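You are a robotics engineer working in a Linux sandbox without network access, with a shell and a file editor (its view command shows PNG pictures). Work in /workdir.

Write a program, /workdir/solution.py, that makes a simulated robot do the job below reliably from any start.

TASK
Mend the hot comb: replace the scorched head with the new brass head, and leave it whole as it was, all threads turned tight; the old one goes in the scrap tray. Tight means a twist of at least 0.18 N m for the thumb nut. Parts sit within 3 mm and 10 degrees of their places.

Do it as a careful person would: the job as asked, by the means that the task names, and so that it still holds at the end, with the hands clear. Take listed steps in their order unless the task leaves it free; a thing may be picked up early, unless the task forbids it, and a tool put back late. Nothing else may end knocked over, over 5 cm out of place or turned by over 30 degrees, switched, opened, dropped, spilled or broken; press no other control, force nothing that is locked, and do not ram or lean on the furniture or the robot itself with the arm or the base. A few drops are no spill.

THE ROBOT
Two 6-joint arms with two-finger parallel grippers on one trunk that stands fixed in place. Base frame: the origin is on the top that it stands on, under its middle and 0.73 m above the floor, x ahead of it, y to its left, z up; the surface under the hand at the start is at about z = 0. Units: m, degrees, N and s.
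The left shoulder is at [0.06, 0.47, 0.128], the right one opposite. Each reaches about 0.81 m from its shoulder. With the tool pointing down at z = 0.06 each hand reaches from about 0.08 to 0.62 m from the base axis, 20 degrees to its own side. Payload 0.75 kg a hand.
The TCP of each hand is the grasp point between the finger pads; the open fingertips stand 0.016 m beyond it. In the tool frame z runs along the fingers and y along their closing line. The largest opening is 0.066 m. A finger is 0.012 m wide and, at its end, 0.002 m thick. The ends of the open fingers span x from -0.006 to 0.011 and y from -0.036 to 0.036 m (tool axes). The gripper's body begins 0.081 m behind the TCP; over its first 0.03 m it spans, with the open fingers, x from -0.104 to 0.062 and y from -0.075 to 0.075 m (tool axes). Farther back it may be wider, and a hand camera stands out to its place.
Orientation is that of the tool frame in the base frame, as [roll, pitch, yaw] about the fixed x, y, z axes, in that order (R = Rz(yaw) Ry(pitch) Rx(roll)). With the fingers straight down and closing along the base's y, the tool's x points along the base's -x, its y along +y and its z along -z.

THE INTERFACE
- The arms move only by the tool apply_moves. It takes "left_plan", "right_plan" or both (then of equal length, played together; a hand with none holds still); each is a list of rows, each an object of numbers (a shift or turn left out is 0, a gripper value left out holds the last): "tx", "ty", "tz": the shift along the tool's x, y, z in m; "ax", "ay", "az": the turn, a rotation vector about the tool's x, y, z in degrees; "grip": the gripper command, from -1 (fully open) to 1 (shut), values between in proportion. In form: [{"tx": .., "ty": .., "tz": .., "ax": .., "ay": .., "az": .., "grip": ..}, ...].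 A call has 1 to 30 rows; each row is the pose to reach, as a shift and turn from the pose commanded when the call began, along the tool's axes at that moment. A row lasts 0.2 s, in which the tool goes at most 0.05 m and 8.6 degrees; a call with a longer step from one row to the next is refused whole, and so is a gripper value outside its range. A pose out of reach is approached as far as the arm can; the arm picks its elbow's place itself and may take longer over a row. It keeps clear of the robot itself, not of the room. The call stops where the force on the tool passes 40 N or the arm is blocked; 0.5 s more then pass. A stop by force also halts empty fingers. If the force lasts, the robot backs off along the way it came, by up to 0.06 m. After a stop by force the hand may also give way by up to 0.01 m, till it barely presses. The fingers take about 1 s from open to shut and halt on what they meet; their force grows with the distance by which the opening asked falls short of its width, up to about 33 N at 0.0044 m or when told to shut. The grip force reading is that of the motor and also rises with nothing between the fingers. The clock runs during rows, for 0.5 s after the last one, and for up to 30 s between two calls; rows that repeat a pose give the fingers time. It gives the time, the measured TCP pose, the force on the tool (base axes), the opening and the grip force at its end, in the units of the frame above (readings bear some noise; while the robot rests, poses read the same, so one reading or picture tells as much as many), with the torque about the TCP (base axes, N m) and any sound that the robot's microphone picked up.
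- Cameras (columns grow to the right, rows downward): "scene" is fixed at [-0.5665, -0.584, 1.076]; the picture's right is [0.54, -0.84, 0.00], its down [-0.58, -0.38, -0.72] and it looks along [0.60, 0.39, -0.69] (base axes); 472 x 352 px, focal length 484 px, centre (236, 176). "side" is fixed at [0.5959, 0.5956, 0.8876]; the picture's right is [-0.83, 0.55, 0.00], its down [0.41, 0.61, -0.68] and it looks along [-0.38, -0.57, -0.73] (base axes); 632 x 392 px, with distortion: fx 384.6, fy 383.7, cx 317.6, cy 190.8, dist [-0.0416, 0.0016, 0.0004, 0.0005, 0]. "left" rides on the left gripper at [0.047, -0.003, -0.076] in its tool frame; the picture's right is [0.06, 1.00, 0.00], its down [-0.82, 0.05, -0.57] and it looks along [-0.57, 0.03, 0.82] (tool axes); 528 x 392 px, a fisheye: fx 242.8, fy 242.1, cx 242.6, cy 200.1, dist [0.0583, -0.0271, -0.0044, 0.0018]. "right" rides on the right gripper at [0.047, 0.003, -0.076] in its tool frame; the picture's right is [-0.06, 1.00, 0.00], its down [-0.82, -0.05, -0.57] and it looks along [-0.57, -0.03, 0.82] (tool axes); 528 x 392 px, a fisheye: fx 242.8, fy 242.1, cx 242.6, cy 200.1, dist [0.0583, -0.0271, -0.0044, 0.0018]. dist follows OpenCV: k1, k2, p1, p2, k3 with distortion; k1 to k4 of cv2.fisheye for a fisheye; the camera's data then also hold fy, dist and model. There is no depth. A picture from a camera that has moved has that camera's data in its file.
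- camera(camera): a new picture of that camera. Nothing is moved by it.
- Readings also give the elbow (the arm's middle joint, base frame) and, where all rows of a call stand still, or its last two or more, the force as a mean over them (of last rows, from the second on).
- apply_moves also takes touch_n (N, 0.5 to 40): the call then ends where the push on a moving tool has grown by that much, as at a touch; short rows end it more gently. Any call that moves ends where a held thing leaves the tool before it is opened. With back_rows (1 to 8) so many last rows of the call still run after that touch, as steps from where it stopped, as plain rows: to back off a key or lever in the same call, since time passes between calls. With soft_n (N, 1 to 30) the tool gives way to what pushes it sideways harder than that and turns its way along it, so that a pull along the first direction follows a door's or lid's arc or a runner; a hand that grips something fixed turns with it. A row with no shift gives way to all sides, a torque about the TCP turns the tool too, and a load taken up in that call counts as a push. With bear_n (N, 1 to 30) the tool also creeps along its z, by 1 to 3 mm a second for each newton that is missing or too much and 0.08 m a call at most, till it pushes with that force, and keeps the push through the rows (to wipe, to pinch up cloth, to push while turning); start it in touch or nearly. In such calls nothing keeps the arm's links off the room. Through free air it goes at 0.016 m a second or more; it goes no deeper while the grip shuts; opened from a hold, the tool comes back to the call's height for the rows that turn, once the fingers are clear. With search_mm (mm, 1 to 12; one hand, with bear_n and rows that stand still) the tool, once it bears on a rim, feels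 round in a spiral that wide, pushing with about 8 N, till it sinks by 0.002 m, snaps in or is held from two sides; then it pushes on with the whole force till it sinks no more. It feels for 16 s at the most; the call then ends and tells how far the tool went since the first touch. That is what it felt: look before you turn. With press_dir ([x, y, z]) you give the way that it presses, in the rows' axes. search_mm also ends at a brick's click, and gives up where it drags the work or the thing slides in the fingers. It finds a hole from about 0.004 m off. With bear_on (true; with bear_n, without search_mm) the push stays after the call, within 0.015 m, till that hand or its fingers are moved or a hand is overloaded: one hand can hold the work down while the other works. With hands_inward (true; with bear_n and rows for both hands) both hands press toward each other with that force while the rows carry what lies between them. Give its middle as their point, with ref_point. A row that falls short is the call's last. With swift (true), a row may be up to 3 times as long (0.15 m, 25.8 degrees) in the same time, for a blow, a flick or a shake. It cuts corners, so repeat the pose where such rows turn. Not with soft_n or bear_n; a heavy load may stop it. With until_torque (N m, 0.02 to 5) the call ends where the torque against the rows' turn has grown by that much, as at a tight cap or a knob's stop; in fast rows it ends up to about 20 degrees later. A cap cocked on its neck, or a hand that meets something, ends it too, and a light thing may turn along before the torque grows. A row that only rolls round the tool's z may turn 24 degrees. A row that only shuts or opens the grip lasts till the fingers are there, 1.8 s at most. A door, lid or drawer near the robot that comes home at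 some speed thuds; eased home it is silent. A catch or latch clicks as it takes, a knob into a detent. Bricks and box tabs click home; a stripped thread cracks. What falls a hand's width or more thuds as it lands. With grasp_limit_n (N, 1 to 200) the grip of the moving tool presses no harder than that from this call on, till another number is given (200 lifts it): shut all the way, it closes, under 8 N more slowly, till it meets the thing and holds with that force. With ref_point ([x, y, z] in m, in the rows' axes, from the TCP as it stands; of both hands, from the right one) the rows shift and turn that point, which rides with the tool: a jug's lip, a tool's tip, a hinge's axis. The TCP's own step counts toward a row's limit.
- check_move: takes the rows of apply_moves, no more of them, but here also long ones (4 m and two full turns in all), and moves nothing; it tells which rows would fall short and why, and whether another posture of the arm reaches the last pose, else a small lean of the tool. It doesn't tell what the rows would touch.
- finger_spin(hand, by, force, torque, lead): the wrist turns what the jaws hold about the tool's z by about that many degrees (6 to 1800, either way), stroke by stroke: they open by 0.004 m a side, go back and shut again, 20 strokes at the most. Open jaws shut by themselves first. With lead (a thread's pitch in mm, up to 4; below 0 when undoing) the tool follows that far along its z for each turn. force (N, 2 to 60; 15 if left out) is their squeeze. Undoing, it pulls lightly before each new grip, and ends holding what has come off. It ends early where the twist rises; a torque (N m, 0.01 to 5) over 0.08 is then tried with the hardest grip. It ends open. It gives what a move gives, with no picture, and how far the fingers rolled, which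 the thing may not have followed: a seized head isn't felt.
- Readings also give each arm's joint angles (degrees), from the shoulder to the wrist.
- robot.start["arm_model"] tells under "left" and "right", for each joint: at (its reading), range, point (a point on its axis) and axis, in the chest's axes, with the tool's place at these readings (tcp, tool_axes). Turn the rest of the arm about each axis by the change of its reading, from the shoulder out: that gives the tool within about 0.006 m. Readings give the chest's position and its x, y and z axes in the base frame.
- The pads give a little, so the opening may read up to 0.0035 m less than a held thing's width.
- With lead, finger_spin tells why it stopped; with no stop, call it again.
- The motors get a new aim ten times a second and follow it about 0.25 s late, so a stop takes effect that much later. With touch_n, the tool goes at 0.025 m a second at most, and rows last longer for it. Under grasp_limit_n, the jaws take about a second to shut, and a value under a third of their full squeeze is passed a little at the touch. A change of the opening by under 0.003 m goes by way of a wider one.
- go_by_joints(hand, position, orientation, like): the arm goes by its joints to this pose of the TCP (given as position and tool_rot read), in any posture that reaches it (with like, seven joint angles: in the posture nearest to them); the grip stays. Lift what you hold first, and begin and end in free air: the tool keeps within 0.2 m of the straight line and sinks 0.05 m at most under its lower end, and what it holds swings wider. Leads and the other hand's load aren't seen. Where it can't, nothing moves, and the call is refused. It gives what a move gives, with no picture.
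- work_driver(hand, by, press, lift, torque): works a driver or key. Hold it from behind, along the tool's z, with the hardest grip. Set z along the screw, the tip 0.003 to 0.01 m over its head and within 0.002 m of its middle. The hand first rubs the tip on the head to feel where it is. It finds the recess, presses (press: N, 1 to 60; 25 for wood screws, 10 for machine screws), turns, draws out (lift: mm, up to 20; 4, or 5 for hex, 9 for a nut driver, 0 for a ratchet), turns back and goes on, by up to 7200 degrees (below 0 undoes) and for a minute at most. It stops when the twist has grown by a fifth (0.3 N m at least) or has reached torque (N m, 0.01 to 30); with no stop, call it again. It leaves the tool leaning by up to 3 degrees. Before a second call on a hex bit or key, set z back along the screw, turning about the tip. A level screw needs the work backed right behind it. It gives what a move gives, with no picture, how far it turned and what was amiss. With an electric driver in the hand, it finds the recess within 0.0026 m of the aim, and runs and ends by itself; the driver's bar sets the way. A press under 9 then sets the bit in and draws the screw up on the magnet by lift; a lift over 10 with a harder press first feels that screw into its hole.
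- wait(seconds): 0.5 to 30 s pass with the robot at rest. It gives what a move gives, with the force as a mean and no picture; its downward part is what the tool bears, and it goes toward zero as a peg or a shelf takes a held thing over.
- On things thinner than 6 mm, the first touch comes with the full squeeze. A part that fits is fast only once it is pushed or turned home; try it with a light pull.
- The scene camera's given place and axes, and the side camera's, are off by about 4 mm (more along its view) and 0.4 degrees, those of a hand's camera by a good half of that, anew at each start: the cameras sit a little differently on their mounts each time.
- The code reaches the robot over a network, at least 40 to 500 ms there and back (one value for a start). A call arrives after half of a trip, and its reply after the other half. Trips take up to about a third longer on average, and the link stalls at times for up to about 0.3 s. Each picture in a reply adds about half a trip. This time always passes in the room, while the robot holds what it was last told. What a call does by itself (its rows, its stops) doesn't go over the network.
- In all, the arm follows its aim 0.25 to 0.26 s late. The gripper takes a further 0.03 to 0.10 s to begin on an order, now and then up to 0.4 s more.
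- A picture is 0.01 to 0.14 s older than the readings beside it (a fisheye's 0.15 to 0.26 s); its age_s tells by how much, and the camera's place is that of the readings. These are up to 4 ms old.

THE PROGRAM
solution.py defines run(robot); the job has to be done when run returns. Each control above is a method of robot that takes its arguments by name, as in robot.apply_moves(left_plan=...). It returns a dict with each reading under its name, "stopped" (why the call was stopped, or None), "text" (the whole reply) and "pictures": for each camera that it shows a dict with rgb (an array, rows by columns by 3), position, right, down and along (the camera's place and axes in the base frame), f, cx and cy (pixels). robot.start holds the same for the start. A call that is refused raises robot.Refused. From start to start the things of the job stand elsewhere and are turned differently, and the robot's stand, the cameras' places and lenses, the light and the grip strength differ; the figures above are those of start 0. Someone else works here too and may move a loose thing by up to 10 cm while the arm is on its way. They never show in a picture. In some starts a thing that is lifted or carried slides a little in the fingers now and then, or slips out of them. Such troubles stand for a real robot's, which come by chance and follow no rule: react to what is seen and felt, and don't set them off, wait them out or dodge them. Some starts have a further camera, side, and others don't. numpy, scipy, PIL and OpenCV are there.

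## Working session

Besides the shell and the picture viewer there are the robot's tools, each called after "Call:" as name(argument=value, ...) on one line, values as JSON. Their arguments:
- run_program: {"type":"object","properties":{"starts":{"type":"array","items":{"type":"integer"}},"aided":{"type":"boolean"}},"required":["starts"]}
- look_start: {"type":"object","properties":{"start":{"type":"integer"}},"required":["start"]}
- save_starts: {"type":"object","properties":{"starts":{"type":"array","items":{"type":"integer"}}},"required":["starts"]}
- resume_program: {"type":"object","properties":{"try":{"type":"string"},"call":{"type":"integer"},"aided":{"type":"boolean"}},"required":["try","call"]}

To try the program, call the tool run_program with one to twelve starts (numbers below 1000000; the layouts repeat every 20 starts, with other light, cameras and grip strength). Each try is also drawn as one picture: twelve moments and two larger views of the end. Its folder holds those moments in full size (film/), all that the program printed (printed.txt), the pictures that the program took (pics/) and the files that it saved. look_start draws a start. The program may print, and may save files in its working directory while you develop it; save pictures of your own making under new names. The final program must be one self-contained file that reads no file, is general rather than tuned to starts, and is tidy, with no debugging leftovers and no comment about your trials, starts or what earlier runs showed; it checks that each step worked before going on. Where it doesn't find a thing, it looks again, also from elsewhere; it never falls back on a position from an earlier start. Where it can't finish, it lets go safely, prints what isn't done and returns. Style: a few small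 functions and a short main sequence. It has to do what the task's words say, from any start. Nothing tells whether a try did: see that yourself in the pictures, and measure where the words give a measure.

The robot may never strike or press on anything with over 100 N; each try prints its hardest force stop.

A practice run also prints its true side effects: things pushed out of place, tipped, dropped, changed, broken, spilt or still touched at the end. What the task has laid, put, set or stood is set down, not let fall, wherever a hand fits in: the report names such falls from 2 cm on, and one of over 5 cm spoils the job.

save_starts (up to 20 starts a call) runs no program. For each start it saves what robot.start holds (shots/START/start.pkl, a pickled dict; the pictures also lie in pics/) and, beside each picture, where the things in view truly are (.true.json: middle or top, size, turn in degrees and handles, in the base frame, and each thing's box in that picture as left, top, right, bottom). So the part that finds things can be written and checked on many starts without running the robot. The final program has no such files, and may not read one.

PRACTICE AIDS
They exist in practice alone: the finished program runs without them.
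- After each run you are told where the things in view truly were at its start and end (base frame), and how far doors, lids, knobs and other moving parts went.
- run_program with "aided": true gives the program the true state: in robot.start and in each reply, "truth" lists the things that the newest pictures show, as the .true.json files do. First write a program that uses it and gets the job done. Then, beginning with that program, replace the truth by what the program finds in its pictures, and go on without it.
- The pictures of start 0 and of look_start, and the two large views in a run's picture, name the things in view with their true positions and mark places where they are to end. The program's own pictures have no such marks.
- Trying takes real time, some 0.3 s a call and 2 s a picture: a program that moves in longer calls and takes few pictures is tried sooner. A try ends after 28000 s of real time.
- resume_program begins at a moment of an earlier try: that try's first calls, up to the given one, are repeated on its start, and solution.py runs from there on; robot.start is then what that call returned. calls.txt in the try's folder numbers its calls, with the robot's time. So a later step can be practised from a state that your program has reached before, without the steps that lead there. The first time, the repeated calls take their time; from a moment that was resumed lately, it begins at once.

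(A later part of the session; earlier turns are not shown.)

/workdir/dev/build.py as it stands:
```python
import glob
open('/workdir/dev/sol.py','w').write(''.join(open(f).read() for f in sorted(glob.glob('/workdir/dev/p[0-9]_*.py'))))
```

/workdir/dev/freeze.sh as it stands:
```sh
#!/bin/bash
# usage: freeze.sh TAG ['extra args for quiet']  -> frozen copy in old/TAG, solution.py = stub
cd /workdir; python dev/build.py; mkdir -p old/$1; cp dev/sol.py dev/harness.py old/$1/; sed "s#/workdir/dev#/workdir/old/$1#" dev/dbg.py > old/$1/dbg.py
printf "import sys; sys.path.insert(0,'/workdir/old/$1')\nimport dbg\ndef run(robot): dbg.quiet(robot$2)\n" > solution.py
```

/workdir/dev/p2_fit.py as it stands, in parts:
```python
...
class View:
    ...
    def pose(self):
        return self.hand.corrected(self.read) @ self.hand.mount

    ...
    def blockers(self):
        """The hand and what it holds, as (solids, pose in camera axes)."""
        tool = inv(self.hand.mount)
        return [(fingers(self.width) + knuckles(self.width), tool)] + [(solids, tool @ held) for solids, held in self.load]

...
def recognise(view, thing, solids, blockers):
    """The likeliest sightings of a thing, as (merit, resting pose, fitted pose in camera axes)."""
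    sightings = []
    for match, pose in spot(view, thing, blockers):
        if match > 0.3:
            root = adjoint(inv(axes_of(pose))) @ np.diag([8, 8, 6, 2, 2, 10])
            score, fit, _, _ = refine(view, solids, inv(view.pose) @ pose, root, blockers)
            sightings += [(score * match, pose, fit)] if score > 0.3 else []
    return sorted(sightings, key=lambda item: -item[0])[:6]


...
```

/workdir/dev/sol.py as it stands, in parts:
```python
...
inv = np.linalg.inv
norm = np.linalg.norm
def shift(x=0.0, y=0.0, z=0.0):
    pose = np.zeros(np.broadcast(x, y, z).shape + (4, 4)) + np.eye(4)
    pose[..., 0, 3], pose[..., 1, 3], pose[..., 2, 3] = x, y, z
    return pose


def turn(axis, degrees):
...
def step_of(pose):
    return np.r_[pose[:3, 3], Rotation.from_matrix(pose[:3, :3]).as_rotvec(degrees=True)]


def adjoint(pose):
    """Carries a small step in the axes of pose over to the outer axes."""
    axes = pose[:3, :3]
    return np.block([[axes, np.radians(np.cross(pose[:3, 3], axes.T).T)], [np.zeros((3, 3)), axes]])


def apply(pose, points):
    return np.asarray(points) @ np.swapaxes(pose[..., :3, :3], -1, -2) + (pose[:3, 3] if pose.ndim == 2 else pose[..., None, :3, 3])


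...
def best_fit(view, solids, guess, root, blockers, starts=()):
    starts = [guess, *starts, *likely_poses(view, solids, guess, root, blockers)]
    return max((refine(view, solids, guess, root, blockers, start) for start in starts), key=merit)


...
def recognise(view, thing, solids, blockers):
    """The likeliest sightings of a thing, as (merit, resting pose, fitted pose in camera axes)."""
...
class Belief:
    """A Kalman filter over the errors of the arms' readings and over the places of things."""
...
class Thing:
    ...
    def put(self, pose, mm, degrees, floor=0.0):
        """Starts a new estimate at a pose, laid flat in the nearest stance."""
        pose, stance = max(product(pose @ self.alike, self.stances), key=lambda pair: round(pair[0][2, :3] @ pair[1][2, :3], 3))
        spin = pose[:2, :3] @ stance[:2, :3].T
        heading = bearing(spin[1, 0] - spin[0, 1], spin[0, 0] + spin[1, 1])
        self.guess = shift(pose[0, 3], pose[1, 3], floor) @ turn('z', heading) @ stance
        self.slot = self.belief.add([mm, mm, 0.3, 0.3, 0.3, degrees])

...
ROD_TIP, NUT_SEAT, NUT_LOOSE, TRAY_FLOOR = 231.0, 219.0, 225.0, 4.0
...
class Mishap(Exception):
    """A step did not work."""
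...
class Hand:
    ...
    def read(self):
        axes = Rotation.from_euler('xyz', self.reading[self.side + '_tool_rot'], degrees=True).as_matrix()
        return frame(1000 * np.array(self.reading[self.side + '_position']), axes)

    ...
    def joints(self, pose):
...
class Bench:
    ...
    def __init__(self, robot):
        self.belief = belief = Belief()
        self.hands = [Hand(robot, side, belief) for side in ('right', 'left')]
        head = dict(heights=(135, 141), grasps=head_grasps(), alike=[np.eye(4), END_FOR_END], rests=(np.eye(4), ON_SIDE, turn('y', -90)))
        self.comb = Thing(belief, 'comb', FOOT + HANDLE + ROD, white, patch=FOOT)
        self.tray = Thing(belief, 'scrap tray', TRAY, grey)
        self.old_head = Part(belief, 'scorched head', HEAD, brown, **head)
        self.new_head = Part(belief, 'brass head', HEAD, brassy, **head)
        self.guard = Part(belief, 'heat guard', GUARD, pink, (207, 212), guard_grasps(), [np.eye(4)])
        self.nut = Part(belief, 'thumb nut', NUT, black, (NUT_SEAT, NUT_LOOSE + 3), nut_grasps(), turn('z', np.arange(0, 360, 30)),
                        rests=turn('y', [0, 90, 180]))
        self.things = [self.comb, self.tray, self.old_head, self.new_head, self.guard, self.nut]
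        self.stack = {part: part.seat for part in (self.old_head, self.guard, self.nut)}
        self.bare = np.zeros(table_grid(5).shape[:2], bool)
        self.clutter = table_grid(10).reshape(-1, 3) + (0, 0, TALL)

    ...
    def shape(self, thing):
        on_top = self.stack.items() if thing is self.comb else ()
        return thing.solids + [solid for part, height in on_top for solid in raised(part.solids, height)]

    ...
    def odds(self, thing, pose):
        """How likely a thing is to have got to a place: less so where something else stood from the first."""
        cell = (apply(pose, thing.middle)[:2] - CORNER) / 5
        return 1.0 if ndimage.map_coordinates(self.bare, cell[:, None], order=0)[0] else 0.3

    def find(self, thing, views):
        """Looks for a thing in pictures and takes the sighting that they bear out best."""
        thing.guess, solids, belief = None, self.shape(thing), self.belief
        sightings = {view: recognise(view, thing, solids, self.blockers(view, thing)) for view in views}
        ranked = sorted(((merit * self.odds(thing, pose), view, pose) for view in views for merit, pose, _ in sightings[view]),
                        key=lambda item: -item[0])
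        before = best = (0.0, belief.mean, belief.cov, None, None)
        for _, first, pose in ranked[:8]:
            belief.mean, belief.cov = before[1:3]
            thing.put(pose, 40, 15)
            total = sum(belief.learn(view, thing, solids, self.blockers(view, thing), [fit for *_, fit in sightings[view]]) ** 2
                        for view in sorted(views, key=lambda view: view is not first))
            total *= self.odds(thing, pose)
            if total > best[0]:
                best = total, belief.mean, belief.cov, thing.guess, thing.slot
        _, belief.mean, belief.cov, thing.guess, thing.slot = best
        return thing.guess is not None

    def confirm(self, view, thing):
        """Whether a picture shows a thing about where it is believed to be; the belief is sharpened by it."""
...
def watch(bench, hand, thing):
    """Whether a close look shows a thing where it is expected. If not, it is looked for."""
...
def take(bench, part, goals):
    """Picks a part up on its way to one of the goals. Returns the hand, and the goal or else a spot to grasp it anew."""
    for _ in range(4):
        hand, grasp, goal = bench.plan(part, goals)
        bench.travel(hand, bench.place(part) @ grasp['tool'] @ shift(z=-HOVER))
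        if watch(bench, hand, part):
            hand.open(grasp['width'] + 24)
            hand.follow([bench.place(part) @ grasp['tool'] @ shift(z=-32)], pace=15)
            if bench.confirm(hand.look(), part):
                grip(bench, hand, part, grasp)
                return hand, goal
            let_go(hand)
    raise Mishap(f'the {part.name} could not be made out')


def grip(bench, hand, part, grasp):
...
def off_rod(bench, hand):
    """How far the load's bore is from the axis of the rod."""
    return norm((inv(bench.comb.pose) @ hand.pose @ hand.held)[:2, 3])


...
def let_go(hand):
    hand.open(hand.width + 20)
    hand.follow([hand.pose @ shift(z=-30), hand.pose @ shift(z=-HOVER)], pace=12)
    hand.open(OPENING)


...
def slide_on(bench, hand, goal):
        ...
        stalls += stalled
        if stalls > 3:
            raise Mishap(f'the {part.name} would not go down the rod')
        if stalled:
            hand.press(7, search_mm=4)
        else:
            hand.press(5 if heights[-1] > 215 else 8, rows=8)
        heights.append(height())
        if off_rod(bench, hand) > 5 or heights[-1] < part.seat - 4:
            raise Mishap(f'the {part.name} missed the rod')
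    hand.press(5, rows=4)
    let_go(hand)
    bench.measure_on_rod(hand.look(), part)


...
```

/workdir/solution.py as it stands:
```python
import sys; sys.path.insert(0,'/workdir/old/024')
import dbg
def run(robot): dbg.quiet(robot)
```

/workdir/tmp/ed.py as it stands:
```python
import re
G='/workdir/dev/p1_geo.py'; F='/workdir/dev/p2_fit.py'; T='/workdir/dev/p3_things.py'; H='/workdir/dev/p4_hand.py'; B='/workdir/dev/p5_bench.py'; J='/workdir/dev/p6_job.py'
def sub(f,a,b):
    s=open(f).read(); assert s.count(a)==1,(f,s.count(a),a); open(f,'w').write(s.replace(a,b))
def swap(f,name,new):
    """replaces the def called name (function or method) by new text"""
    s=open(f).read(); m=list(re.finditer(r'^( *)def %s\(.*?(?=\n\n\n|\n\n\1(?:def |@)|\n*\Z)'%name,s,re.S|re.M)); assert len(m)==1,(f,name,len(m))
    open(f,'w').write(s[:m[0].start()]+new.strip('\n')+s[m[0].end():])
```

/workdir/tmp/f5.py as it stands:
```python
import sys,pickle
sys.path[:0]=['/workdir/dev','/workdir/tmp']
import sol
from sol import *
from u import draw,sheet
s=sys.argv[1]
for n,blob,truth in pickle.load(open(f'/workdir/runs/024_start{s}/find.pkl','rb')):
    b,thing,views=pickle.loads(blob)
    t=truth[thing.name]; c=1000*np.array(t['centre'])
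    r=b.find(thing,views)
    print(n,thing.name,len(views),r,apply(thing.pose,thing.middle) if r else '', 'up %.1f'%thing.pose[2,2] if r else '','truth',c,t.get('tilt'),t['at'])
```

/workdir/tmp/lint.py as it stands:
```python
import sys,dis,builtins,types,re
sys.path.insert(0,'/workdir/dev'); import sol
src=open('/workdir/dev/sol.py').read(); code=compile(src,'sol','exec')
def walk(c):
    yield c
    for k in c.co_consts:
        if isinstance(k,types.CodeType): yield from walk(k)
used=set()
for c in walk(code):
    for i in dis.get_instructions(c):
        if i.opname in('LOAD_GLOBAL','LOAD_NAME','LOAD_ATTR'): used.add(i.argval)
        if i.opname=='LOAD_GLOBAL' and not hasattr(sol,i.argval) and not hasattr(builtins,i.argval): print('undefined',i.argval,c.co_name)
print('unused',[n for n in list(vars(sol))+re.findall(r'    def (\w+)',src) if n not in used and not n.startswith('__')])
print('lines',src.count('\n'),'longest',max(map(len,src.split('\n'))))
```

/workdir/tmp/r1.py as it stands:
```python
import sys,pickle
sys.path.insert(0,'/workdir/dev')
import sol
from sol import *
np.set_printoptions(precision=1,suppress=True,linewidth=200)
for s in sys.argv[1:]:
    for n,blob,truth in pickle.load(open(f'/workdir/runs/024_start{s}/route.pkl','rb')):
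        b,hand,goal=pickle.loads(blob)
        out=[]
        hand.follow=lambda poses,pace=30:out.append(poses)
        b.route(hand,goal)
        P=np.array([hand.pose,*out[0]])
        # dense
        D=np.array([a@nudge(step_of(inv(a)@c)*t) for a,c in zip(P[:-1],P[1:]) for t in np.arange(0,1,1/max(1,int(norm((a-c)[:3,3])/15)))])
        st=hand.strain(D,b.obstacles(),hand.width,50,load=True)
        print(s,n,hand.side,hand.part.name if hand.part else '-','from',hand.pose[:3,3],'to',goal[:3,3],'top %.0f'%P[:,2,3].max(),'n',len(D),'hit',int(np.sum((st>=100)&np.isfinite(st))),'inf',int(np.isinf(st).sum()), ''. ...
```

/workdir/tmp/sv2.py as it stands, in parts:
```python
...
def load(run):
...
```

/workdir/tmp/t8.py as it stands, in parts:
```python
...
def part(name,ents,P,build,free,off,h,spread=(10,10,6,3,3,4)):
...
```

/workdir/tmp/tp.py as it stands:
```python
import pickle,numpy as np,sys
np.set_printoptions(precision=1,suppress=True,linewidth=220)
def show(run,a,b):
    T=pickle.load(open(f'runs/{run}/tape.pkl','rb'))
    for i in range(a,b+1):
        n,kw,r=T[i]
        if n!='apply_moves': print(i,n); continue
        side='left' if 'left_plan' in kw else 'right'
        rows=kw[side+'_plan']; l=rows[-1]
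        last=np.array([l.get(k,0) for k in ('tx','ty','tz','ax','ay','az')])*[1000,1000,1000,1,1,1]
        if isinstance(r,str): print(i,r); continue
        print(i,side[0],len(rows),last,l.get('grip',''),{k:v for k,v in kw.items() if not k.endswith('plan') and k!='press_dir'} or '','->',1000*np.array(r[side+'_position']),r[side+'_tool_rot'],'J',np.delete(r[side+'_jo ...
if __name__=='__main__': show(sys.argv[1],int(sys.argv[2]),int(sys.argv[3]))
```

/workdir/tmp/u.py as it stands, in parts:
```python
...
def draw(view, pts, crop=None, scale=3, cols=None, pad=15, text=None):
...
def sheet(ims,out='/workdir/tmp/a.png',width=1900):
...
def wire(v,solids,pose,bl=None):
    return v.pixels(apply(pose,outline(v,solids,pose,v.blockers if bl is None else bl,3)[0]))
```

View /workdir/tmp/a.png

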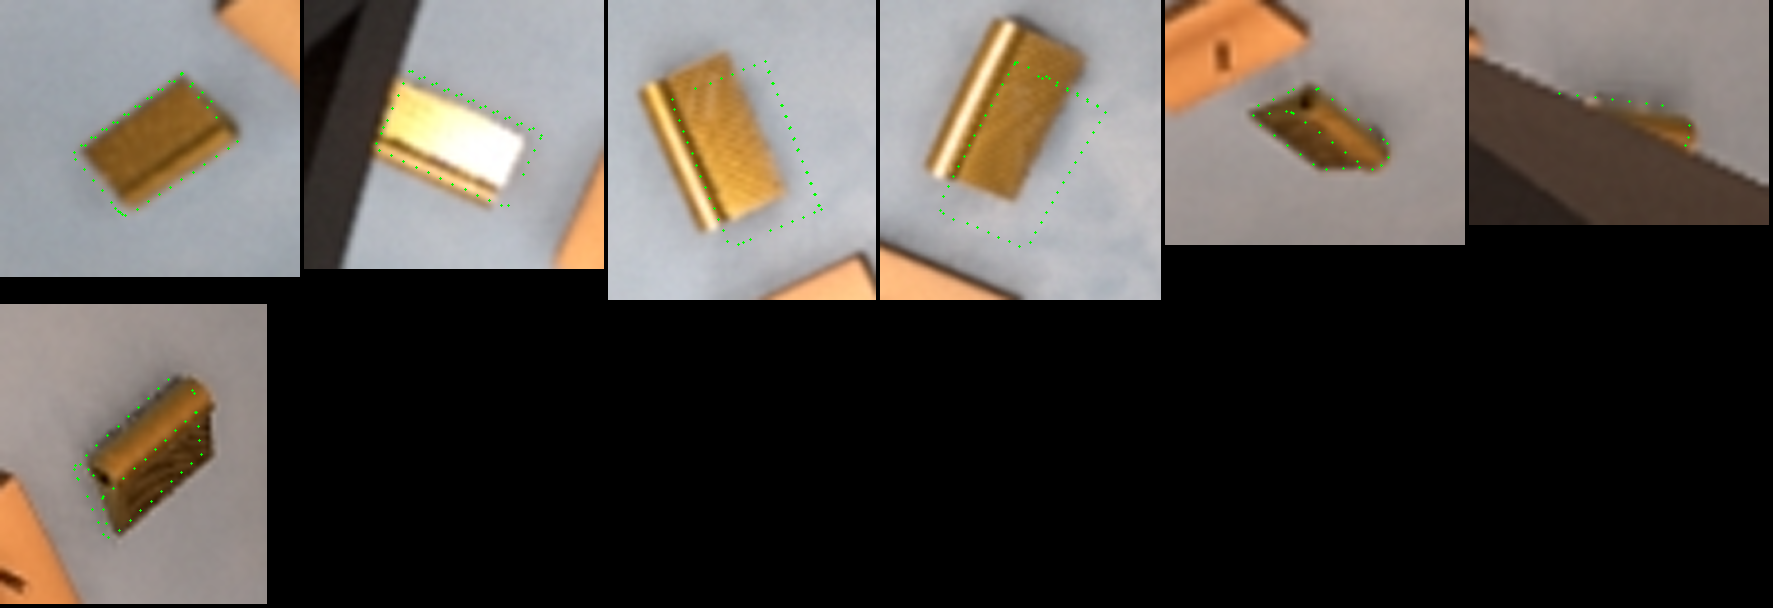

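```bash
cd /workdir; grep -E "see brass|MISHAP|PLAN|find" runs/022_start129/log.txt | cut -c1-170 | head -30; cat > tmp/sv3.py <<'EOF'
from sv2 import *
b,views,truth=load(sys.argv[1])
L=Belief.learn; acc=[]
def learn(s,view,thing,*a):
    r=L(s,view,thing,*a); acc.append(r)
    if len(acc)==8: print(np.round(acc,2),'%.2f'%np.sum(np.square(acc)),apply(thing.pose,thing.middle),thing.pose[:3,0],thing.pose[:3,2]); acc.clear()
    return r
Belief.learn=learn
ims=[]
for th in (b.comb,b.tray):
    b.find(th,views); print(th.name,truth['thumb nut' if th is b.comb else th.name]['centre'])
    for h in b.hands: print(b.belief.mean[h.slot].round(1))
    ims+=[draw(v,[wire(v,b.shape(th),inv(v.pose)@th.pose)],None,300,text=str(k)) for k,v in enumerate(views) if len(wire(v,b.shape(th),inv(v.pose)@th.pose))]
sheet(ims)
EOF
cd tmp; python sv3.py ../runs/022_start129
```

```text
[22] find comb 8 True [295.8  55.8   0. ] [295.9  55.8  14.7] truth [317  56 229] y-100.0 t0
[22] find brass head 8 True [ 506.8 -150.6    9.2] [ 470.1 -139.4    6.4] truth [ 482 -144    7] y-129.0 t90
[22] find scrap tray 8 True [362.5 295.7  -0.1] [362.5 295.7  12.4] truth [372 300  13] y-100.0 t0
     opt 4.9[77] PLAN thumb nut left w 26.0 pick [298.7  53.5 245. ] lean 30 hd -73 goal [160. 230.   0.] lean 30 hd 15 direct
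     opt 5.4[103] PLAN heat guard right w 26.5 pick [298.8  48.2 226.8] lean 30 hd 77 goal [ 190. -160.    0.] lean 30 hd 30 direct
     opt 8.0[132] PLAN scorched head left w 18.5 pick [302.   55.9 167.7] lean 40 hd -103 goal [349.7 294.6   3.9] lean 40 hd 2 direct
     opt inf     opt inf     opt 43.7     opt inf     opt 15.2     opt inf     opt inf[162] PLAN brass head right w 44.8 pick [ 471.  -141.2   15.1] lean -30 hd -37 goal 
[167]   see brass head 0.80 |x| 1.6 at [ 508.2 -155.3    9.3] yaw -127.3 dhand [ 1.1  5.7 -5.2  0.1 -0.4 -0.6]
[170]   see brass head 0.85 |x| 2.4 at [ 507.1 -156.2    9.3] yaw -127.4 dhand [ 0.2  2.6  0.1  0.1 -0.1 -0.7]
[177] MISHAP ('the brass head slipped out of the fingers',) 
[195] find brass head 2 True [ 504.5 -143.8    9.2] [ 466.9 -136.4    6.4] truth [ 477 -136    7] y-123.0 t90
     opt inf     opt inf     opt 43.6     opt inf     opt 16.4     opt inf     opt inf[195] PLAN brass head right w 44.8 pick [ 466.8 -136.5   15. ] lean -30 hd -31 goal 
[198]   see brass head 0.84 |x| 0.4 at [ 505.7 -143.8    9.2] yaw -121.2 dhand [-0.9 -0.  -1.7 -0.  -0.1 -0.1]
[201]   see brass head 0.89 |x| 1.8 at [ 505.  -144.7    9.3] yaw -121.4 dhand [ 0.4  1.4  0.2  0.  -0.  -0.5]
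[210] MISHAP ('the brass head slipped out of the fingers',) 
[228] find brass head 2 True [ 355.3 -176.1    9.2] [ 392.6 -167.1    6.4] truth [ 402 -164    7] y82.0 t90
     opt inf     opt inf     opt 45.1     opt inf     opt inf     opt inf     opt inf[228] PLAN brass head right w 44.8 pick [ 392.6 -166.9   17.9] lean 15 hd 174 goal [ 
[231]   see brass head 0.75 |x| 0.7 at [ 355.  -176.6    9.3] yaw 84.8 dhand [-1.  -0.  -1.1  0.1  1.1 -0.1]
[234]   see brass head 0.79 |x| 1.4 at [ 355.  -177.     9.3] yaw 84.7 dhand [-0.4  0.3  0.1 -0.1 -0.3  0.1]
[256]   see brass head 0.82 |x| 1.5 at [  69.9 -126.6    9.2] yaw -14.6 dhand [ 1.7 -3.4  0.1 -0.7  0.   0.1]
     opt inf     opt inf     opt 42.9     opt inf     opt 14.5     opt inf     opt inf[256] PLAN brass head right w 44.8 pick [  73.6 -164.8   15.1] lean -30 hd 75 goal [
[258]   see brass head 0.69 |x| 0.8 at [  69.9 -126.1    9.2] yaw -14.1 dhand [-0.2 -1.2 -1.4  0.   0.5 -0.1]
[261]   see brass head 0.77 |x| 0.9 at [  70.3 -126.4    9.2] yaw -14.4 dhand [ 0.4  0.1  0.2  0.1 -0.3 -0.2]
[281]   see brass head 0.94 |x| 1.1 at [ 309.8 -218.     0. ] yaw -104.3 dhand [-0.9 -0.2  2.   0.6  0.1  0.7]
     opt 8.4[281] PLAN brass head right w 18.5 pick [ 309.1 -220.5   33.2] lean 30 hd 76 goal [299.1  52.4 135.2] lean 30 hd 78 direct
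[285]   see brass head 0.76 |x| 1.0 at [ 308.4 -218.6    0. ] yaw -105.1 dhand [-0.1 -0.3  1.9  0.3  0.3 -0.7]
[288]   see brass head 0.73 |x| 0.7 at [ 308.4 -218.2    0. ] yaw -105.1 dhand [-0.4 -0.1 -0.5  0.   0.   0. ]
     opt 5.6[330] PLAN heat guard right w 26.5 pick [ 183.4 -156.4   19.6] lean 30 hd 31 goal [299.3  52.5 207.3] lean 30 hd 78 direct
     opt 5.5[376] PLAN thumb nut left w 26.0 pick [157.4 230.4  21.2] lean 30 hd 15 goal [299.2  52.4 219.3] lean 30 hd -102 direct
[0.77 0.68 0.48 0.45 0.45 0.74 0.7  0.74] 3.28 [294.36  55.72  14.66] [-0.23 -0.97  0.  ] [0. 0. 1.]
[0.69 0.7  0.53 0.49 0.41 0.49 0.53 0.57] 2.52 [292.81  53.    14.66] [ 0.23  0.97 -0.01] [0.01 0.   1.  ]
[0.77 0.78 0.   0.   0.   0.78 0.76 0.74] 2.95 [311.34  49.72  14.64] [-0.19 -0.98  0.  ] [-0.  0.  1.]
[0.64 0.59 0.   0.   0.63 0.63 0.73 0.74] 2.63 [310.2   62.52  14.66] [-0.16 -0.99  0.  ] [0. 0. 1.]
[0.7  0.71 0.54 0.5  0.45 0.48 0.53 0.55] 2.56 [293.28  53.05  14.66] [ 0.22  0.97 -0.  ] [0.01 0.   1.  ]
[0.58 0.57 0.   0.   0.46 0.   0.47 0.  ] 1.10 [297.96  81.15  14.66] [0.13 0.99 0.  ] [ 0. -0.  1.]
[0.69 0.69 0.54 0.5  0.47 0.48 0.52 0.55] 2.51 [295.55  52.62  14.66] [ 0.22  0.98 -0.  ] [0.01 0.   1.  ]
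[0.64 0.59 0.   0.   0.63 0.55 0.63 0.69] 2.35 [306.49  65.26  14.66] [-0.15 -0.99  0.01] [0. 0. 1.]
comb [0.317, 0.056, 0.229]
[ 1.1 -0.7  1.9 -3.7  0.1  0.9  1.8 -0.9 -0.1 -0.1 -1.   1.1 -0.4  0.4  0.  -3.2 -1.5 -0.2  0.3  0.1 -0.   0.1  0. ]
[-1.5 -1.   0.6 -0.6  1.3 -2.5  2.7  0.1  0.1 -0.1 -0.5  0.6 -0.1  0.2 -0.1  3.3  0.2  0.2 -0.1 -0.   0.   0.1 -0.1]
[0.65 0.   0.   0.   0.   0.68 0.6  0.7 ] 1.72 [361.   295.44  12.43] [0.23 0.97 0.  ] [ 0. -0.  1.]
[0.64 0.   0.   0.   0.   0.67 0.59 0.69] 1.69 [360.9  295.49  12.43] [-0.23 -0.97 -0.  ] [-0. -0.  1.]
[0.77 0.   0.   0.   0.   0.57 0.64 0.7 ] 1.82 [358.83 297.63  12.45] [0.22 0.98 0.  ] [ 0. -0.  1.]
[0.77 0.   0.   0.   0.   0.56 0.64 0.7 ] 1.81 [358.82 297.61  12.45] [-0.22 -0.98 -0.  ] [ 0. -0.  1.]
[0.77 0.   0.   0.   0.   0.   0.   0.  ] 0.60 [520.78 117.03  12.5 ] [ 1.    0.01 -0.  ] [ 0. -0.  1.]
[0.75 0.   0.   0.   0.   0.   0.   0.  ] 0.57 [520.81 117.21  12.5 ] [-1.   -0.01  0.  ] [0. 0. 1.]
[0.79 0.   0.   0.   0.   0.   0.   0.  ] 0.62 [505.7  131.79  12.5 ] [-0.01  1.   -0.  ] [0. 0. 1.]
[0.79 0.   0.   0.   0.   0.   0.   0.  ] 0.62 [505.72 131.85  12.5 ] [ 0.01 -1.    0.  ] [0. 0. 1.]
scrap tray [0.372, 0.3, 0.013]
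[ 1.  -0.8  1.9 -3.8  0.3  0.9  2.  -0.8 -0.1 -0.1 -1.   1.1 -0.4  0.4  0.1 -3.6 -1.6 -0.2  0.3  0.1 -0.   0.1  0. ]
[-1.6 -0.7  0.5 -0.6  1.2 -2.3  1.9 -0.4 -0.3 -0.1 -0.3  0.2 -0.3  0.1 -0.2  3.7  0.4 -0.   0.  -0.   0.   0.  -0. ]
```

View /workdir/tmp/a.png

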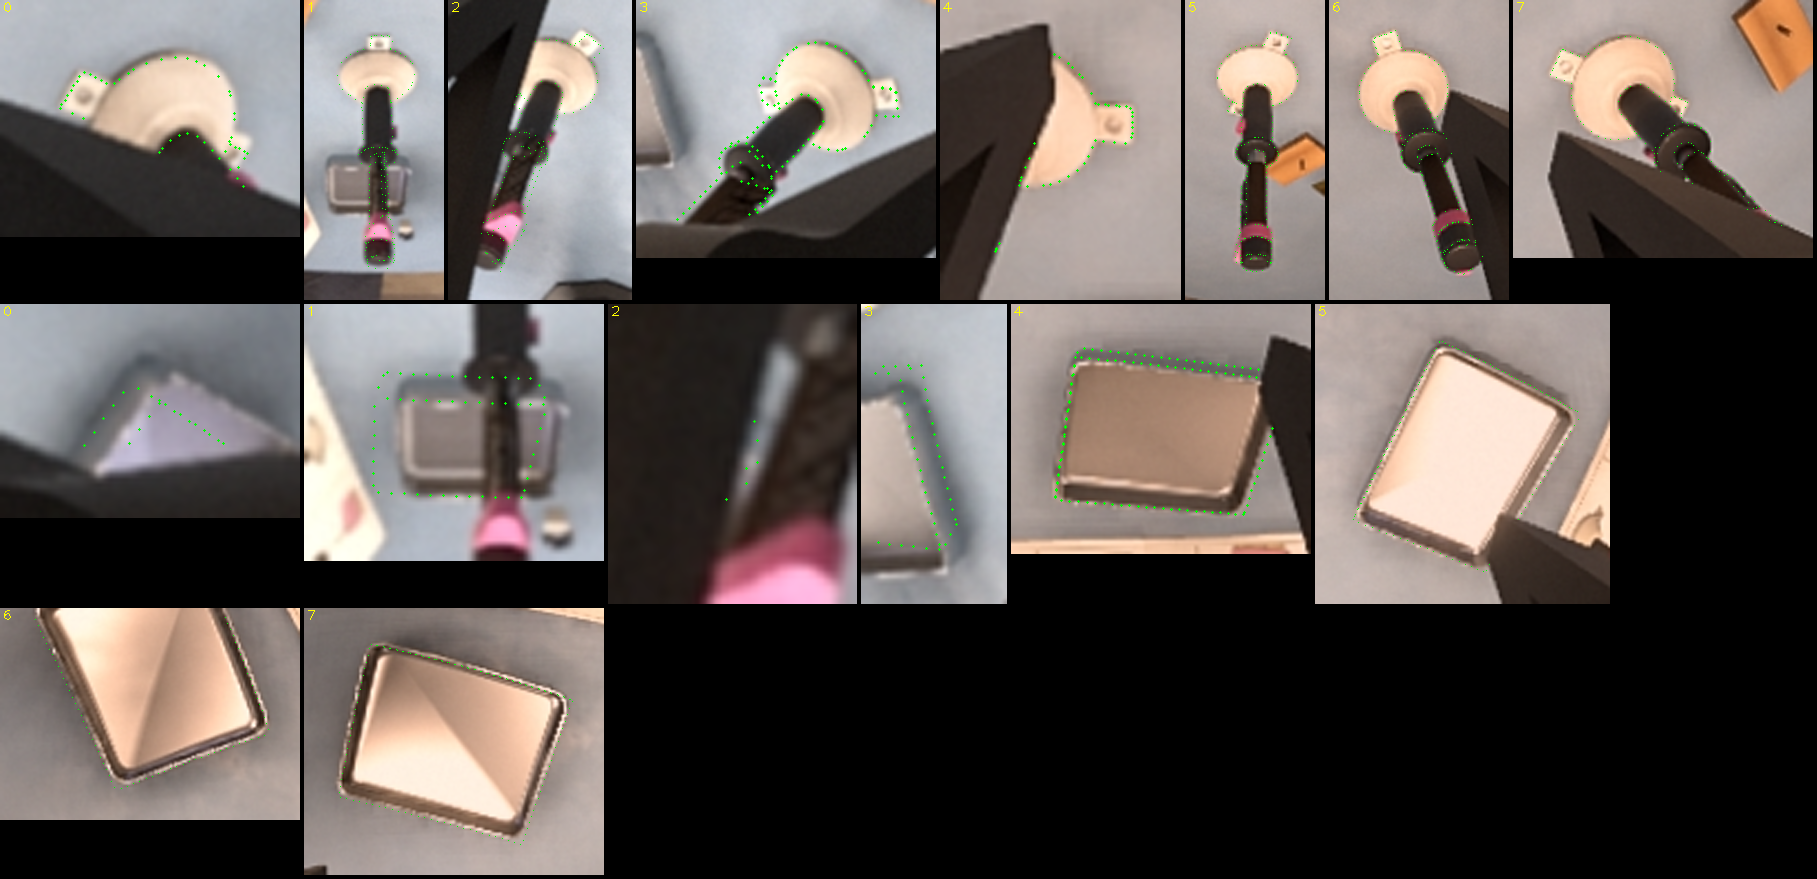

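```bash
cd /workdir/tmp; cat > sv4.py <<'EOF'
from sv2 import *
import sol
for run in sys.argv[1:]:
    b,views,truth=load(run)
    c=1000*np.array(truth['thumb nut']['centre']); C=shift(c[0],c[1],0)@turn('z',-100)
    print(run)
    for v in views:
        root=adjoint(inv(inv(v.pose)@C))@np.diag([5,5,5,2.5,2.5,2.5])
        S=b.shape(b.comb); g=inv(v.pose)@C
        starts=[fit for *_,fit in recognise(v,b.comb,S,v.blockers)]
        f=best_fit(v,S,g,root,v.blockers,starts)
        cam=C@inv(f[1]); tool=cam@inv(v.hand.mount)
        print(v.hand.side[0],'%.2f'%f[0],'err (tool axes)',step_of(inv(v.read)@tool),'base rot',v.read[:3,:3]@step_of(inv(v.read)@tool)[3:],'J',v.hand.joints(v.read))
EOF
python sv4.py ../runs/022_start129 ../runs/024_start152; cd ..; python tmp/tp.py 022_start129 1 10 | cut -c1-260
```

```text
../runs/022_start129
r 0.70 err (tool axes) [-5.27 -9.92 -6.45  4.01 -3.83  2.97] base rot [-3.27 -4.49 -2.95] J [ 69.66  -3.28  70.28  -0.37 113.29  59.5 ]
r 0.63 err (tool axes) [11.72 -5.63 -0.93  1.88  4.54  2.81] base rot [-4.69 -1.5  -2.79] J [ 27.17 -10.74  76.86   0.14 114.06 -58.1 ]
r 0.64 err (tool axes) [10.19 -0.1  -2.44 -0.87  4.65  2.79] base rot [-4.14 -2.3  -2.78] J [ 42.67  15.8   49.04  -0.22 115.34 -86.97]
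r 0.70 err (tool axes) [ 3.8   7.25 -2.64 -4.57  0.85  3.67] base rot [-4.57 -0.86 -3.67] J [  30.85   26.95   32.84    0.25  120.14 -149.26]
l 0.76 err (tool axes) [ 0.84  4.    0.44 -1.14  0.33 -1.49] base rot [1.18 0.12 1.49] J [-69.46  -3.6   71.03   0.24 112.86 -59.48]
l 0.74 err (tool axes) [ 3.25  0.28 -3.    0.85  0.16 -3.02] base rot [0.1  0.87 3.01] J [-26.6  -11.52  77.63  -0.37 113.83  58.55]
l 0.74 err (tool axes) [ 2.68 -0.02 -2.76  0.94 -0.33 -2.72] base rot [0.35 0.93 2.72] J [-42.75  15.31  49.66  -0.06 115.27  86.81]
l 0.76 err (tool axes) [-0.23 -0.71 -2.37  0.42 -0.77 -3.01] base rot [0.41 0.78 3.01] J [-30.56  26.09  34.43  -0.12 119.3  149.4 ]
../runs/024_start152
r 0.71 err (tool axes) [-4.15 -5.82 -1.22  2.45  0.66  0.26] base rot [-2.53  0.22 -0.28] J [ 69.9   -4.04  70.84  -0.44 112.95  59.63]
r 0.72 err (tool axes) [ 5.15 -0.37 -2.64 -1.47  2.49  0.35] base rot [-2.37  1.67 -0.34] J [ 27.54 -11.48  77.63   0.21 113.79 -57.67]
r 0.76 err (tool axes) [ 4.33  0.75 -1.16 -2.6   1.74 -0.05] base rot [-3.    0.88  0.07] J [ 43.15  15.3   49.83   0.2  115.19 -86.62]
r 0.79 err (tool axes) [-0.41  1.68 -2.47 -2.72 -0.67  0.14] base rot [-2.72  0.68 -0.15] J [  31.03   25.26   35.69    0.21  118.67 -148.77]
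l 0.79 err (tool axes) [ 2.39  3.47 -1.76 -0.68  0.81  0.94] base rot [ 0.82  0.69 -0.94] J [-69.89  -3.53  70.66   0.42 113.28 -59.76]
l 0.75 err (tool axes) [ 2.04 -1.69 -1.21  0.75  0.22  1.  ] base rot [ 0.14  0.76 -1.01] J [-27.05 -11.15  77.28  -0.39 114.08  57.53]
l 0.72 err (tool axes) [ 1.78 -2.12 -0.34  0.91 -0.19  0.82] base rot [ 0.44  0.82 -0.82] J [-42.98  14.77  50.48   0.34 114.93  87.11]
l 0.73 err (tool axes) [-0.95 -1.73 -0.44  0.47 -0.53  0.85] base rot [ 0.47  0.53 -0.85] J [-30.62  26.49  33.72  -0.11 120.1  149.37]
1 r 16 [150.5 240.3 -22.5   0.2  -0.6  -9.9]   -> [ 149.2 -231.9  347.6] [-179.4, 0.4, -169.9] J [ 69.9 -15.4  83.   -0.6 112.7  59.5] F [-1.2, -4.7, -6.7] w 0.066 
2 r 2 [-1.1  1.7 -2.4 -0.6  0.4  0.1]   -> [ 150.5 -229.   350.3] [-179.6, 0.2, -169.9] J [ 69.7 -14.6  81.7  -0.4 113.2  59.5] F [-0.3, -1.4, -0.6] w 0.066 
3 camera
4 r 16 [-59.  -88.1   0.3  -0.3   0.1 -43.7]   -> [ 225.4 -301.6  349.8] [179.7, -0.1, -126.6] J [ 45.3 -18.6  85.4   0.3 113.4  -8.1] F [3.5, 4.6, 5.2] w 0.066 
5 r 12 [ 40.2 -60.5  -0.4   0.3  -0.  -31.6]   -> [ 250.6 -371.1  349.9] [179.8, 0.1, -94.7] J [ 27.3 -22.4  88.5   0.2 114.1 -58. ] F [4.6, 3.2, 4.0] w 0.066 
6 camera
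7 r 15 [-146.3  -57.6   -0.     0.2    0.2  -44.7]   -> [ 318.5 -232.1  349.5] [179.8, -0.1, -50.5] J [ 42.7   3.9  61.2  -0.2 115.  -87. ] F [-5.3, -6.1, -7.1] w 0.066 
8 camera
9 r 16 [ 81.1 -38.8  -0.5   0.2  -0.  -50.5]   -> [ 399.8 -267.8  351.4] [-179.7, 0.1, 0.2] J [  30.6   14.9   45.5    0.3  119.6 -149.5] F [-8.5, -4.7, -9.1] w 0.066 
10 camera
```

```bash
cd /workdir/tmp; cat > e4.py <<'EOF'
from ed import *
swap(B,'find','''
    def find(self, thing, views):
        """Looks for a thing in pictures and takes the sighting that they bear out best, the clearest pictures first."""
        thing.guess, solids, belief = None, self.shape(thing), self.belief
        sightings = {view: recognise(view, thing, solids, self.blockers(view, thing)) for view in views}
        ranked = sorted(((merit * self.odds(thing, pose), view, pose) for view in views for merit, pose, _ in sightings[view]),
                        key=lambda item: -item[0])
        before = best = (0.0, belief.mean, belief.cov, None, None)
        for _, first, pose in ranked[:6]:
            belief.mean, belief.cov = before[1:3]
            thing.put(pose, 40, 15)
            clear = [view for _, view, other in ranked if norm(apply(other, thing.middle) - apply(pose, thing.middle)) < 80]
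            total = sum(belief.learn(view, thing, solids, self.blockers(view, thing), [fit for *_, fit in sightings[view]]) ** 2
                        for view in dict.fromkeys([first, *clear, *views])) * self.odds(thing, pose)
            if total > best[0]:
                best = total, belief.mean, belief.cov, thing.guess, thing.slot
        _, belief.mean, belief.cov, thing.guess, thing.slot = best
        return thing.guess is not None
''')
sub(F,"key=lambda item: -item[0])[:6]\n","key=lambda item: -item[0])[:4]\n")
EOF
python e4.py; cd ..; python dev/build.py; (cd tmp; python sv3.py ../runs/022_start129 > o1.txt) & timeout 500 python tmp/f5.py 157 | grep -v " 0 False"; wait; cat tmp/o1.txt
```

```text
276 thumb nut 2 True [  45.48 -113.12    9.98] up -1.0 truth [  44. -112.   10.] 0 276
299 thumb nut 8 True [  47.09 -114.01    9.94] up -1.0 truth [  44. -112.   10.] 0 299
311 thumb nut 2 False   truth [  44. -112.   10.] 0 311
337 thumb nut 8 True [  46.16 -113.32    9.93] up -1.0 truth [  44. -112.   10.] 0 337
348 thumb nut 2 True [  44.27 -113.57   10.  ] up -1.0 truth [  44. -112.   10.] 0 348
372 thumb nut 8 True [  47.55 -112.44    9.96] up -1.0 truth [  44. -112.   10.] 0 372
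386 thumb nut 2 True [  44.7  -113.36    9.99] up -1.0 truth [  44. -112.   10.] 0 386
392 thumb nut 2 True [  43.93 -117.77    9.99] up -1.0 truth [  44. -112.   10.] 0 392
405 thumb nut 2 True [  45.31 -112.96    9.98] up -1.0 truth [  44. -112.   10.] 0 405
428 thumb nut 8 True [  46.33 -115.08    9.98] up -1.0 truth [  44. -112.   10.] 0 428
440 thumb nut 2 True [239.98 324.45   9.99] up -1.0 truth [  44. -112.   10.] 0 440
465 thumb nut 8 True [  46.63 -114.24    9.96] up -1.0 truth [  44. -112.   10.] 0 465
476 thumb nut 2 True [  46.55 -114.9    10.  ] up -1.0 truth [  44. -112.   10.] 0 476
500 thumb nut 8 True [  48.14 -113.89    9.98] up -1.0 truth [  44. -112.   10.] 0 500
514 thumb nut 2 True [  45.02 -113.      9.99] up -1.0 truth [  44. -112.   10.] 0 514
531 thumb nut 2 True [  46.25 -113.52   10.  ] up -1.0 truth [  44. -112.   10.] 0 531
[0.77 0.69 0.62 0.58 0.5  0.79 0.76 0.76] 3.81 [311.41  53.42  14.64] [-0.19 -0.98  0.  ] [-0.  0.  1.]
[0.69 0.6  0.62 0.61 0.48 0.48 0.58 0.58] 2.74 [308.1   51.34  14.64] [ 0.19  0.98 -0.  ] [0. 0. 1.]
[0.77 0.69 0.62 0.61 0.51 0.78 0.76 0.74] 3.82 [311.74  53.73  14.64] [-0.19 -0.98  0.  ] [-0.  0.  1.]
[0.64 0.77 0.54 0.5  0.57 0.75 0.75 0.75] 3.56 [313.28  53.68  14.64] [-0.19 -0.98  0.  ] [-0.  0.  1.]
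[0.69 0.62 0.67 0.65 0.5  0.49 0.57 0.56] 2.84 [308.47  50.96  14.65] [ 0.19  0.98 -0.  ] [0. 0. 1.]
[0.58 0.69 0.44 0.   0.   0.53 0.   0.43] 1.48 [307.44  65.74  14.65] [ 0.19  0.98 -0.  ] [0. 0. 1.]
comb [0.317, 0.056, 0.229]
[ 1.  -1.5  1.1 -5.   1.6  2.   0.7  1.2  0.5 -0.1 -0.1 -0.8 -0.   0.2  0.  -1.4  0.3 -0.1  0.2 -0.   0.  -0.3  0. ]
[-0.1 -0.3 -0.  -0.5  1.  -2.5  1.5 -0.   0.6 -0.1  0.1 -0.1 -0.   0.   0.2  0.7  0.9  0.1  0.2 -0.1 -0.  -0.  -0.1]
[0.67 0.64 0.45 0.64 0.62 0.56 0.   0.  ] 2.15 [371.71 296.23  12.48] [-0.19 -0.98 -0.  ] [-0. -0.  1.]
[0.68 0.64 0.45 0.65 0.62 0.54 0.   0.  ] 2.16 [371.75 296.19  12.48] [0.19 0.98 0.  ] [-0. -0.  1.]
[0.76 0.59 0.73 0.74 0.43 0.49 0.   0.  ] 2.43 [370.81 302.98  12.42] [0.19 0.98 0.  ] [-0. -0.  1.]
[0.76 0.58 0.73 0.74 0.47 0.5  0.   0.  ] 2.46 [370.94 302.97  12.42] [-0.19 -0.98 -0.  ] [-0. -0.  1.]
[0.76 0.   0.   0.   0.   0.   0.   0.52] 0.85 [540.7   96.65  12.48] [ 1.   -0.05 -0.  ] [0. 0. 1.]
[0.76 0.   0.   0.   0.   0.   0.   0.51] 0.84 [540.7   96.64  12.48] [-1.    0.05  0.  ] [0. 0. 1.]
scrap tray [0.372, 0.3, 0.013]
[ 0.6 -1.7  1.5 -4.8  1.1  2.2  0.5  1.6  0.9 -0.1 -0.3 -0.5  0.   0.3  0.  -1.7  0.2  0.2  0.3 -0.  -0.  -0.2  0. ]
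[-0.   0.1 -0.5 -0.3  1.  -2.7  0.9  0.2  0.7 -0.1  0.2 -0.1  0.1 -0.1 -0.   1.1  1.1  0.1  0.4 -0.1 -0.   0.  -0.1]
```

```bash
cd /workdir/tmp; cat > e5.py <<'EOF'
from ed import *
sub(J,'''            let_go(hand)
    raise Mishap(f'the {part.name} could not be made out')
''','''            let_go(hand)
            watch(bench, hand, part)
    raise Mishap(f'the {part.name} could not be made out')
''')
EOF
python e5.py; cd ..; python dev/build.py; (python tmp/r1.py 157 158 | grep -E "#|[0-9]X+[0-9]|[5-9][5-9][5-9][0-9]*$" | cut -c1-230 > tmp/o1.txt) & python tmp/r1.py 152 147 153 159 | grep -E "#|[0-9]X+[0-9]|[5-9][5-9][5-9][0-9]*$" | cut -c1-230; wait; cat tmp/o1.txt
```

```text
152 238 left - from [210.5 -95.3 186.6] to [291.7 468.8 331. ] top 426 n 37 hit 2 inf 0 ##10000000000000000000000000000000000
```

```bash
cd /workdir; grep -H MISHAP runs/024_*/log.txt | cut -c1-150; for d in runs/024_*; do echo -n "$d: "; grep -c "search_mm" $d/log.txt; done | tr '\n' ' '; grep -h -B3 -A3 "missed the rod" runs/024_*/log.txt | cut -c1-250 | head -50
```

```text
runs/024_start145/log.txt:[178] MISHAP ('the brass head slipped out of the fingers',) 
runs/024_start145/log.txt:[293] MISHAP ('stopped in row 6 (left hand): the arm was blocked; the commanded pose is now the measured one',) 
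runs/024_start145/log.txt:[294] MISHAP ('stopped in row 4 (left hand): the force on the tool passed its limit at 41 N (the readings are from after the
runs/024_start145/log.txt:[295] MISHAP ('stopped in row 4 (left hand): the force on the tool passed its limit at 48 N (the readings are from after the
runs/024_start147/log.txt:[331] MISHAP ('the thumb nut missed the rod',) 
runs/024_start152/log.txt:[238] MISHAP ('stopped in row 5 (left hand): the force on the tool passed its limit at 54 N (the readings are from after the
runs/024_start157/log.txt:[372] MISHAP ('the thumb nut is not in sight',) 
runs/024_start157/log.txt:     opt inf     opt inf     opt inf     opt inf     opt inf     opt inf     opt inf[392] MISHAP ('no hand can get at the th
runs/024_start157/log.txt:[500] MISHAP ('the thumb nut is not in sight',) 
runs/024_start159/log.txt:[410] MISHAP ('the thumb nut missed the rod',) 
runs/024_start140: 4 runs/024_start145: 2 runs/024_start147: 3 runs/024_start149: 1 runs/024_start150: 5 runs/024_start151: 3 runs/024_start152: 3 runs/024_start153: 2 runs/024_start154: 2 runs/024_start157: 3 runs/024_start158: 1 runs/024_start159: 3 [330]   press (7,) {'search_mm': 4} t 675.5 p [246.6 -94.7 251.7] w 24.4 F [-2.1, -5.0, 6.6] M [0.23, 0.0, -0.01]  ['the right tool went since the first touch: [-0.0006, -0.0065, -0.0002]']
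[331]   load 0.66/0.65/0.65 slip [-0.9 -0.1  0.5  0.2  4.4  0.3] in comb [  7.    2.2 230.1   2.7  -2.1 -90.9] mid [247.1 -92.8 240.2] truth [248 -92 240] y105.0 t3
[331]   see comb 0.69 |x| 0.6 at [244.7 -84.7   0.2] yaw -100.5 dhand [-0.1 -0.1  0.1  0.   0.   0. ]
[331] MISHAP ('the thumb nut missed the rod',) 
Setback: the thumb nut missed the rod.
[332]   shut ()  t 677.6 p [246.6 -94.3 251.6] w 24.4 F [-1.3, -4.7, 6.8] M [0.14, -0.02, 0.02]  
[336]   press (4,) {'rows': 8} t 688.4 p [  40.2 -158.4   70.4] w 24.1 F [-0.4, 0.2, 2.6] M [-0.17, 0.05, 0.11]  
[337]   press (4,) {'rows': 8} t 690.8 p [  39.6 -157.8   58.2] w 24.1 F [0.4, -1.0, 4.1] M [-0.17, 0.04, 0.12]  
--
[409]   press (7,) {'search_mm': 4} t 814.4 p [320.8 -82.7 243.6] w 24.1 F [-1.4, -2.3, -1.4] M [0.09, -0.25, -0.07] stopped in row 6 (right hand): it sank and bears again, or is held from two sides; the commanded pose is now t ['the right tool went 
[410]   load 0.53/0.54/0.27 slip [-4.5  0.1 -0.5 -0.2 -1.4 -1.4] in comb [ -5.2   0.2 224.6   1.7  -0.3 149.7] mid [322.  -76.6 235.1] truth [317 -85 235] y-79.0 t0
[410]   see comb 0.70 |x| 0.5 at [321.  -80.9   0.5] yaw -99.5 dhand [-0.   0.  -0.1  0.  -0.   0. ]
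[410] MISHAP ('the thumb nut missed the rod',) 
Setback: the thumb nut missed the rod.
[411]   shut ()  t 816.6 p [320.8 -82.8 243.6] w 24.1 F [-2.6, -1.8, -1.1] M [0.12, -0.19, -0.06]  
[415]   press (4,) {'rows': 8} t 829.1 p [ 337.8 -310.5   71.3] w 24.1 F [0.9, 0.8, 3.7] M [-0.17, 0.12, -0.18]  
[416]   press (4,) {'rows': 8} t 831.4 p [ 337.4 -311.1   59.2] w 24.1 F [0.3, 0.6, 3.2] M [-0.2, 0.1, -0.15]  
```

```bash
cd /workdir/tmp; cat > e6.py <<'EOF'
from ed import *
sub(J,"if off_rod(bench, hand) > 5 or heights[-1] < part.seat - 4:","if off_rod(bench, hand) > (5 if heights[-1] > ROD_TIP - 4 else 9) or heights[-1] < part.seat - 4:")
EOF
python e6.py; cd ..; dev/freeze.sh 025; python tmp/lint.py; cat solution.py; df -h /workdir | tail -1; du -sh runs
```

```text
unused ['run', 'across', 'tool', 'height', 'places']
lines 1296 longest 149
import sys; sys.path.insert(0,'/workdir/old/025')
import dbg
def run(robot): dbg.quiet(robot)
/dev/vda        252G  6.6G   75G   9% /
5.1G	runs
```

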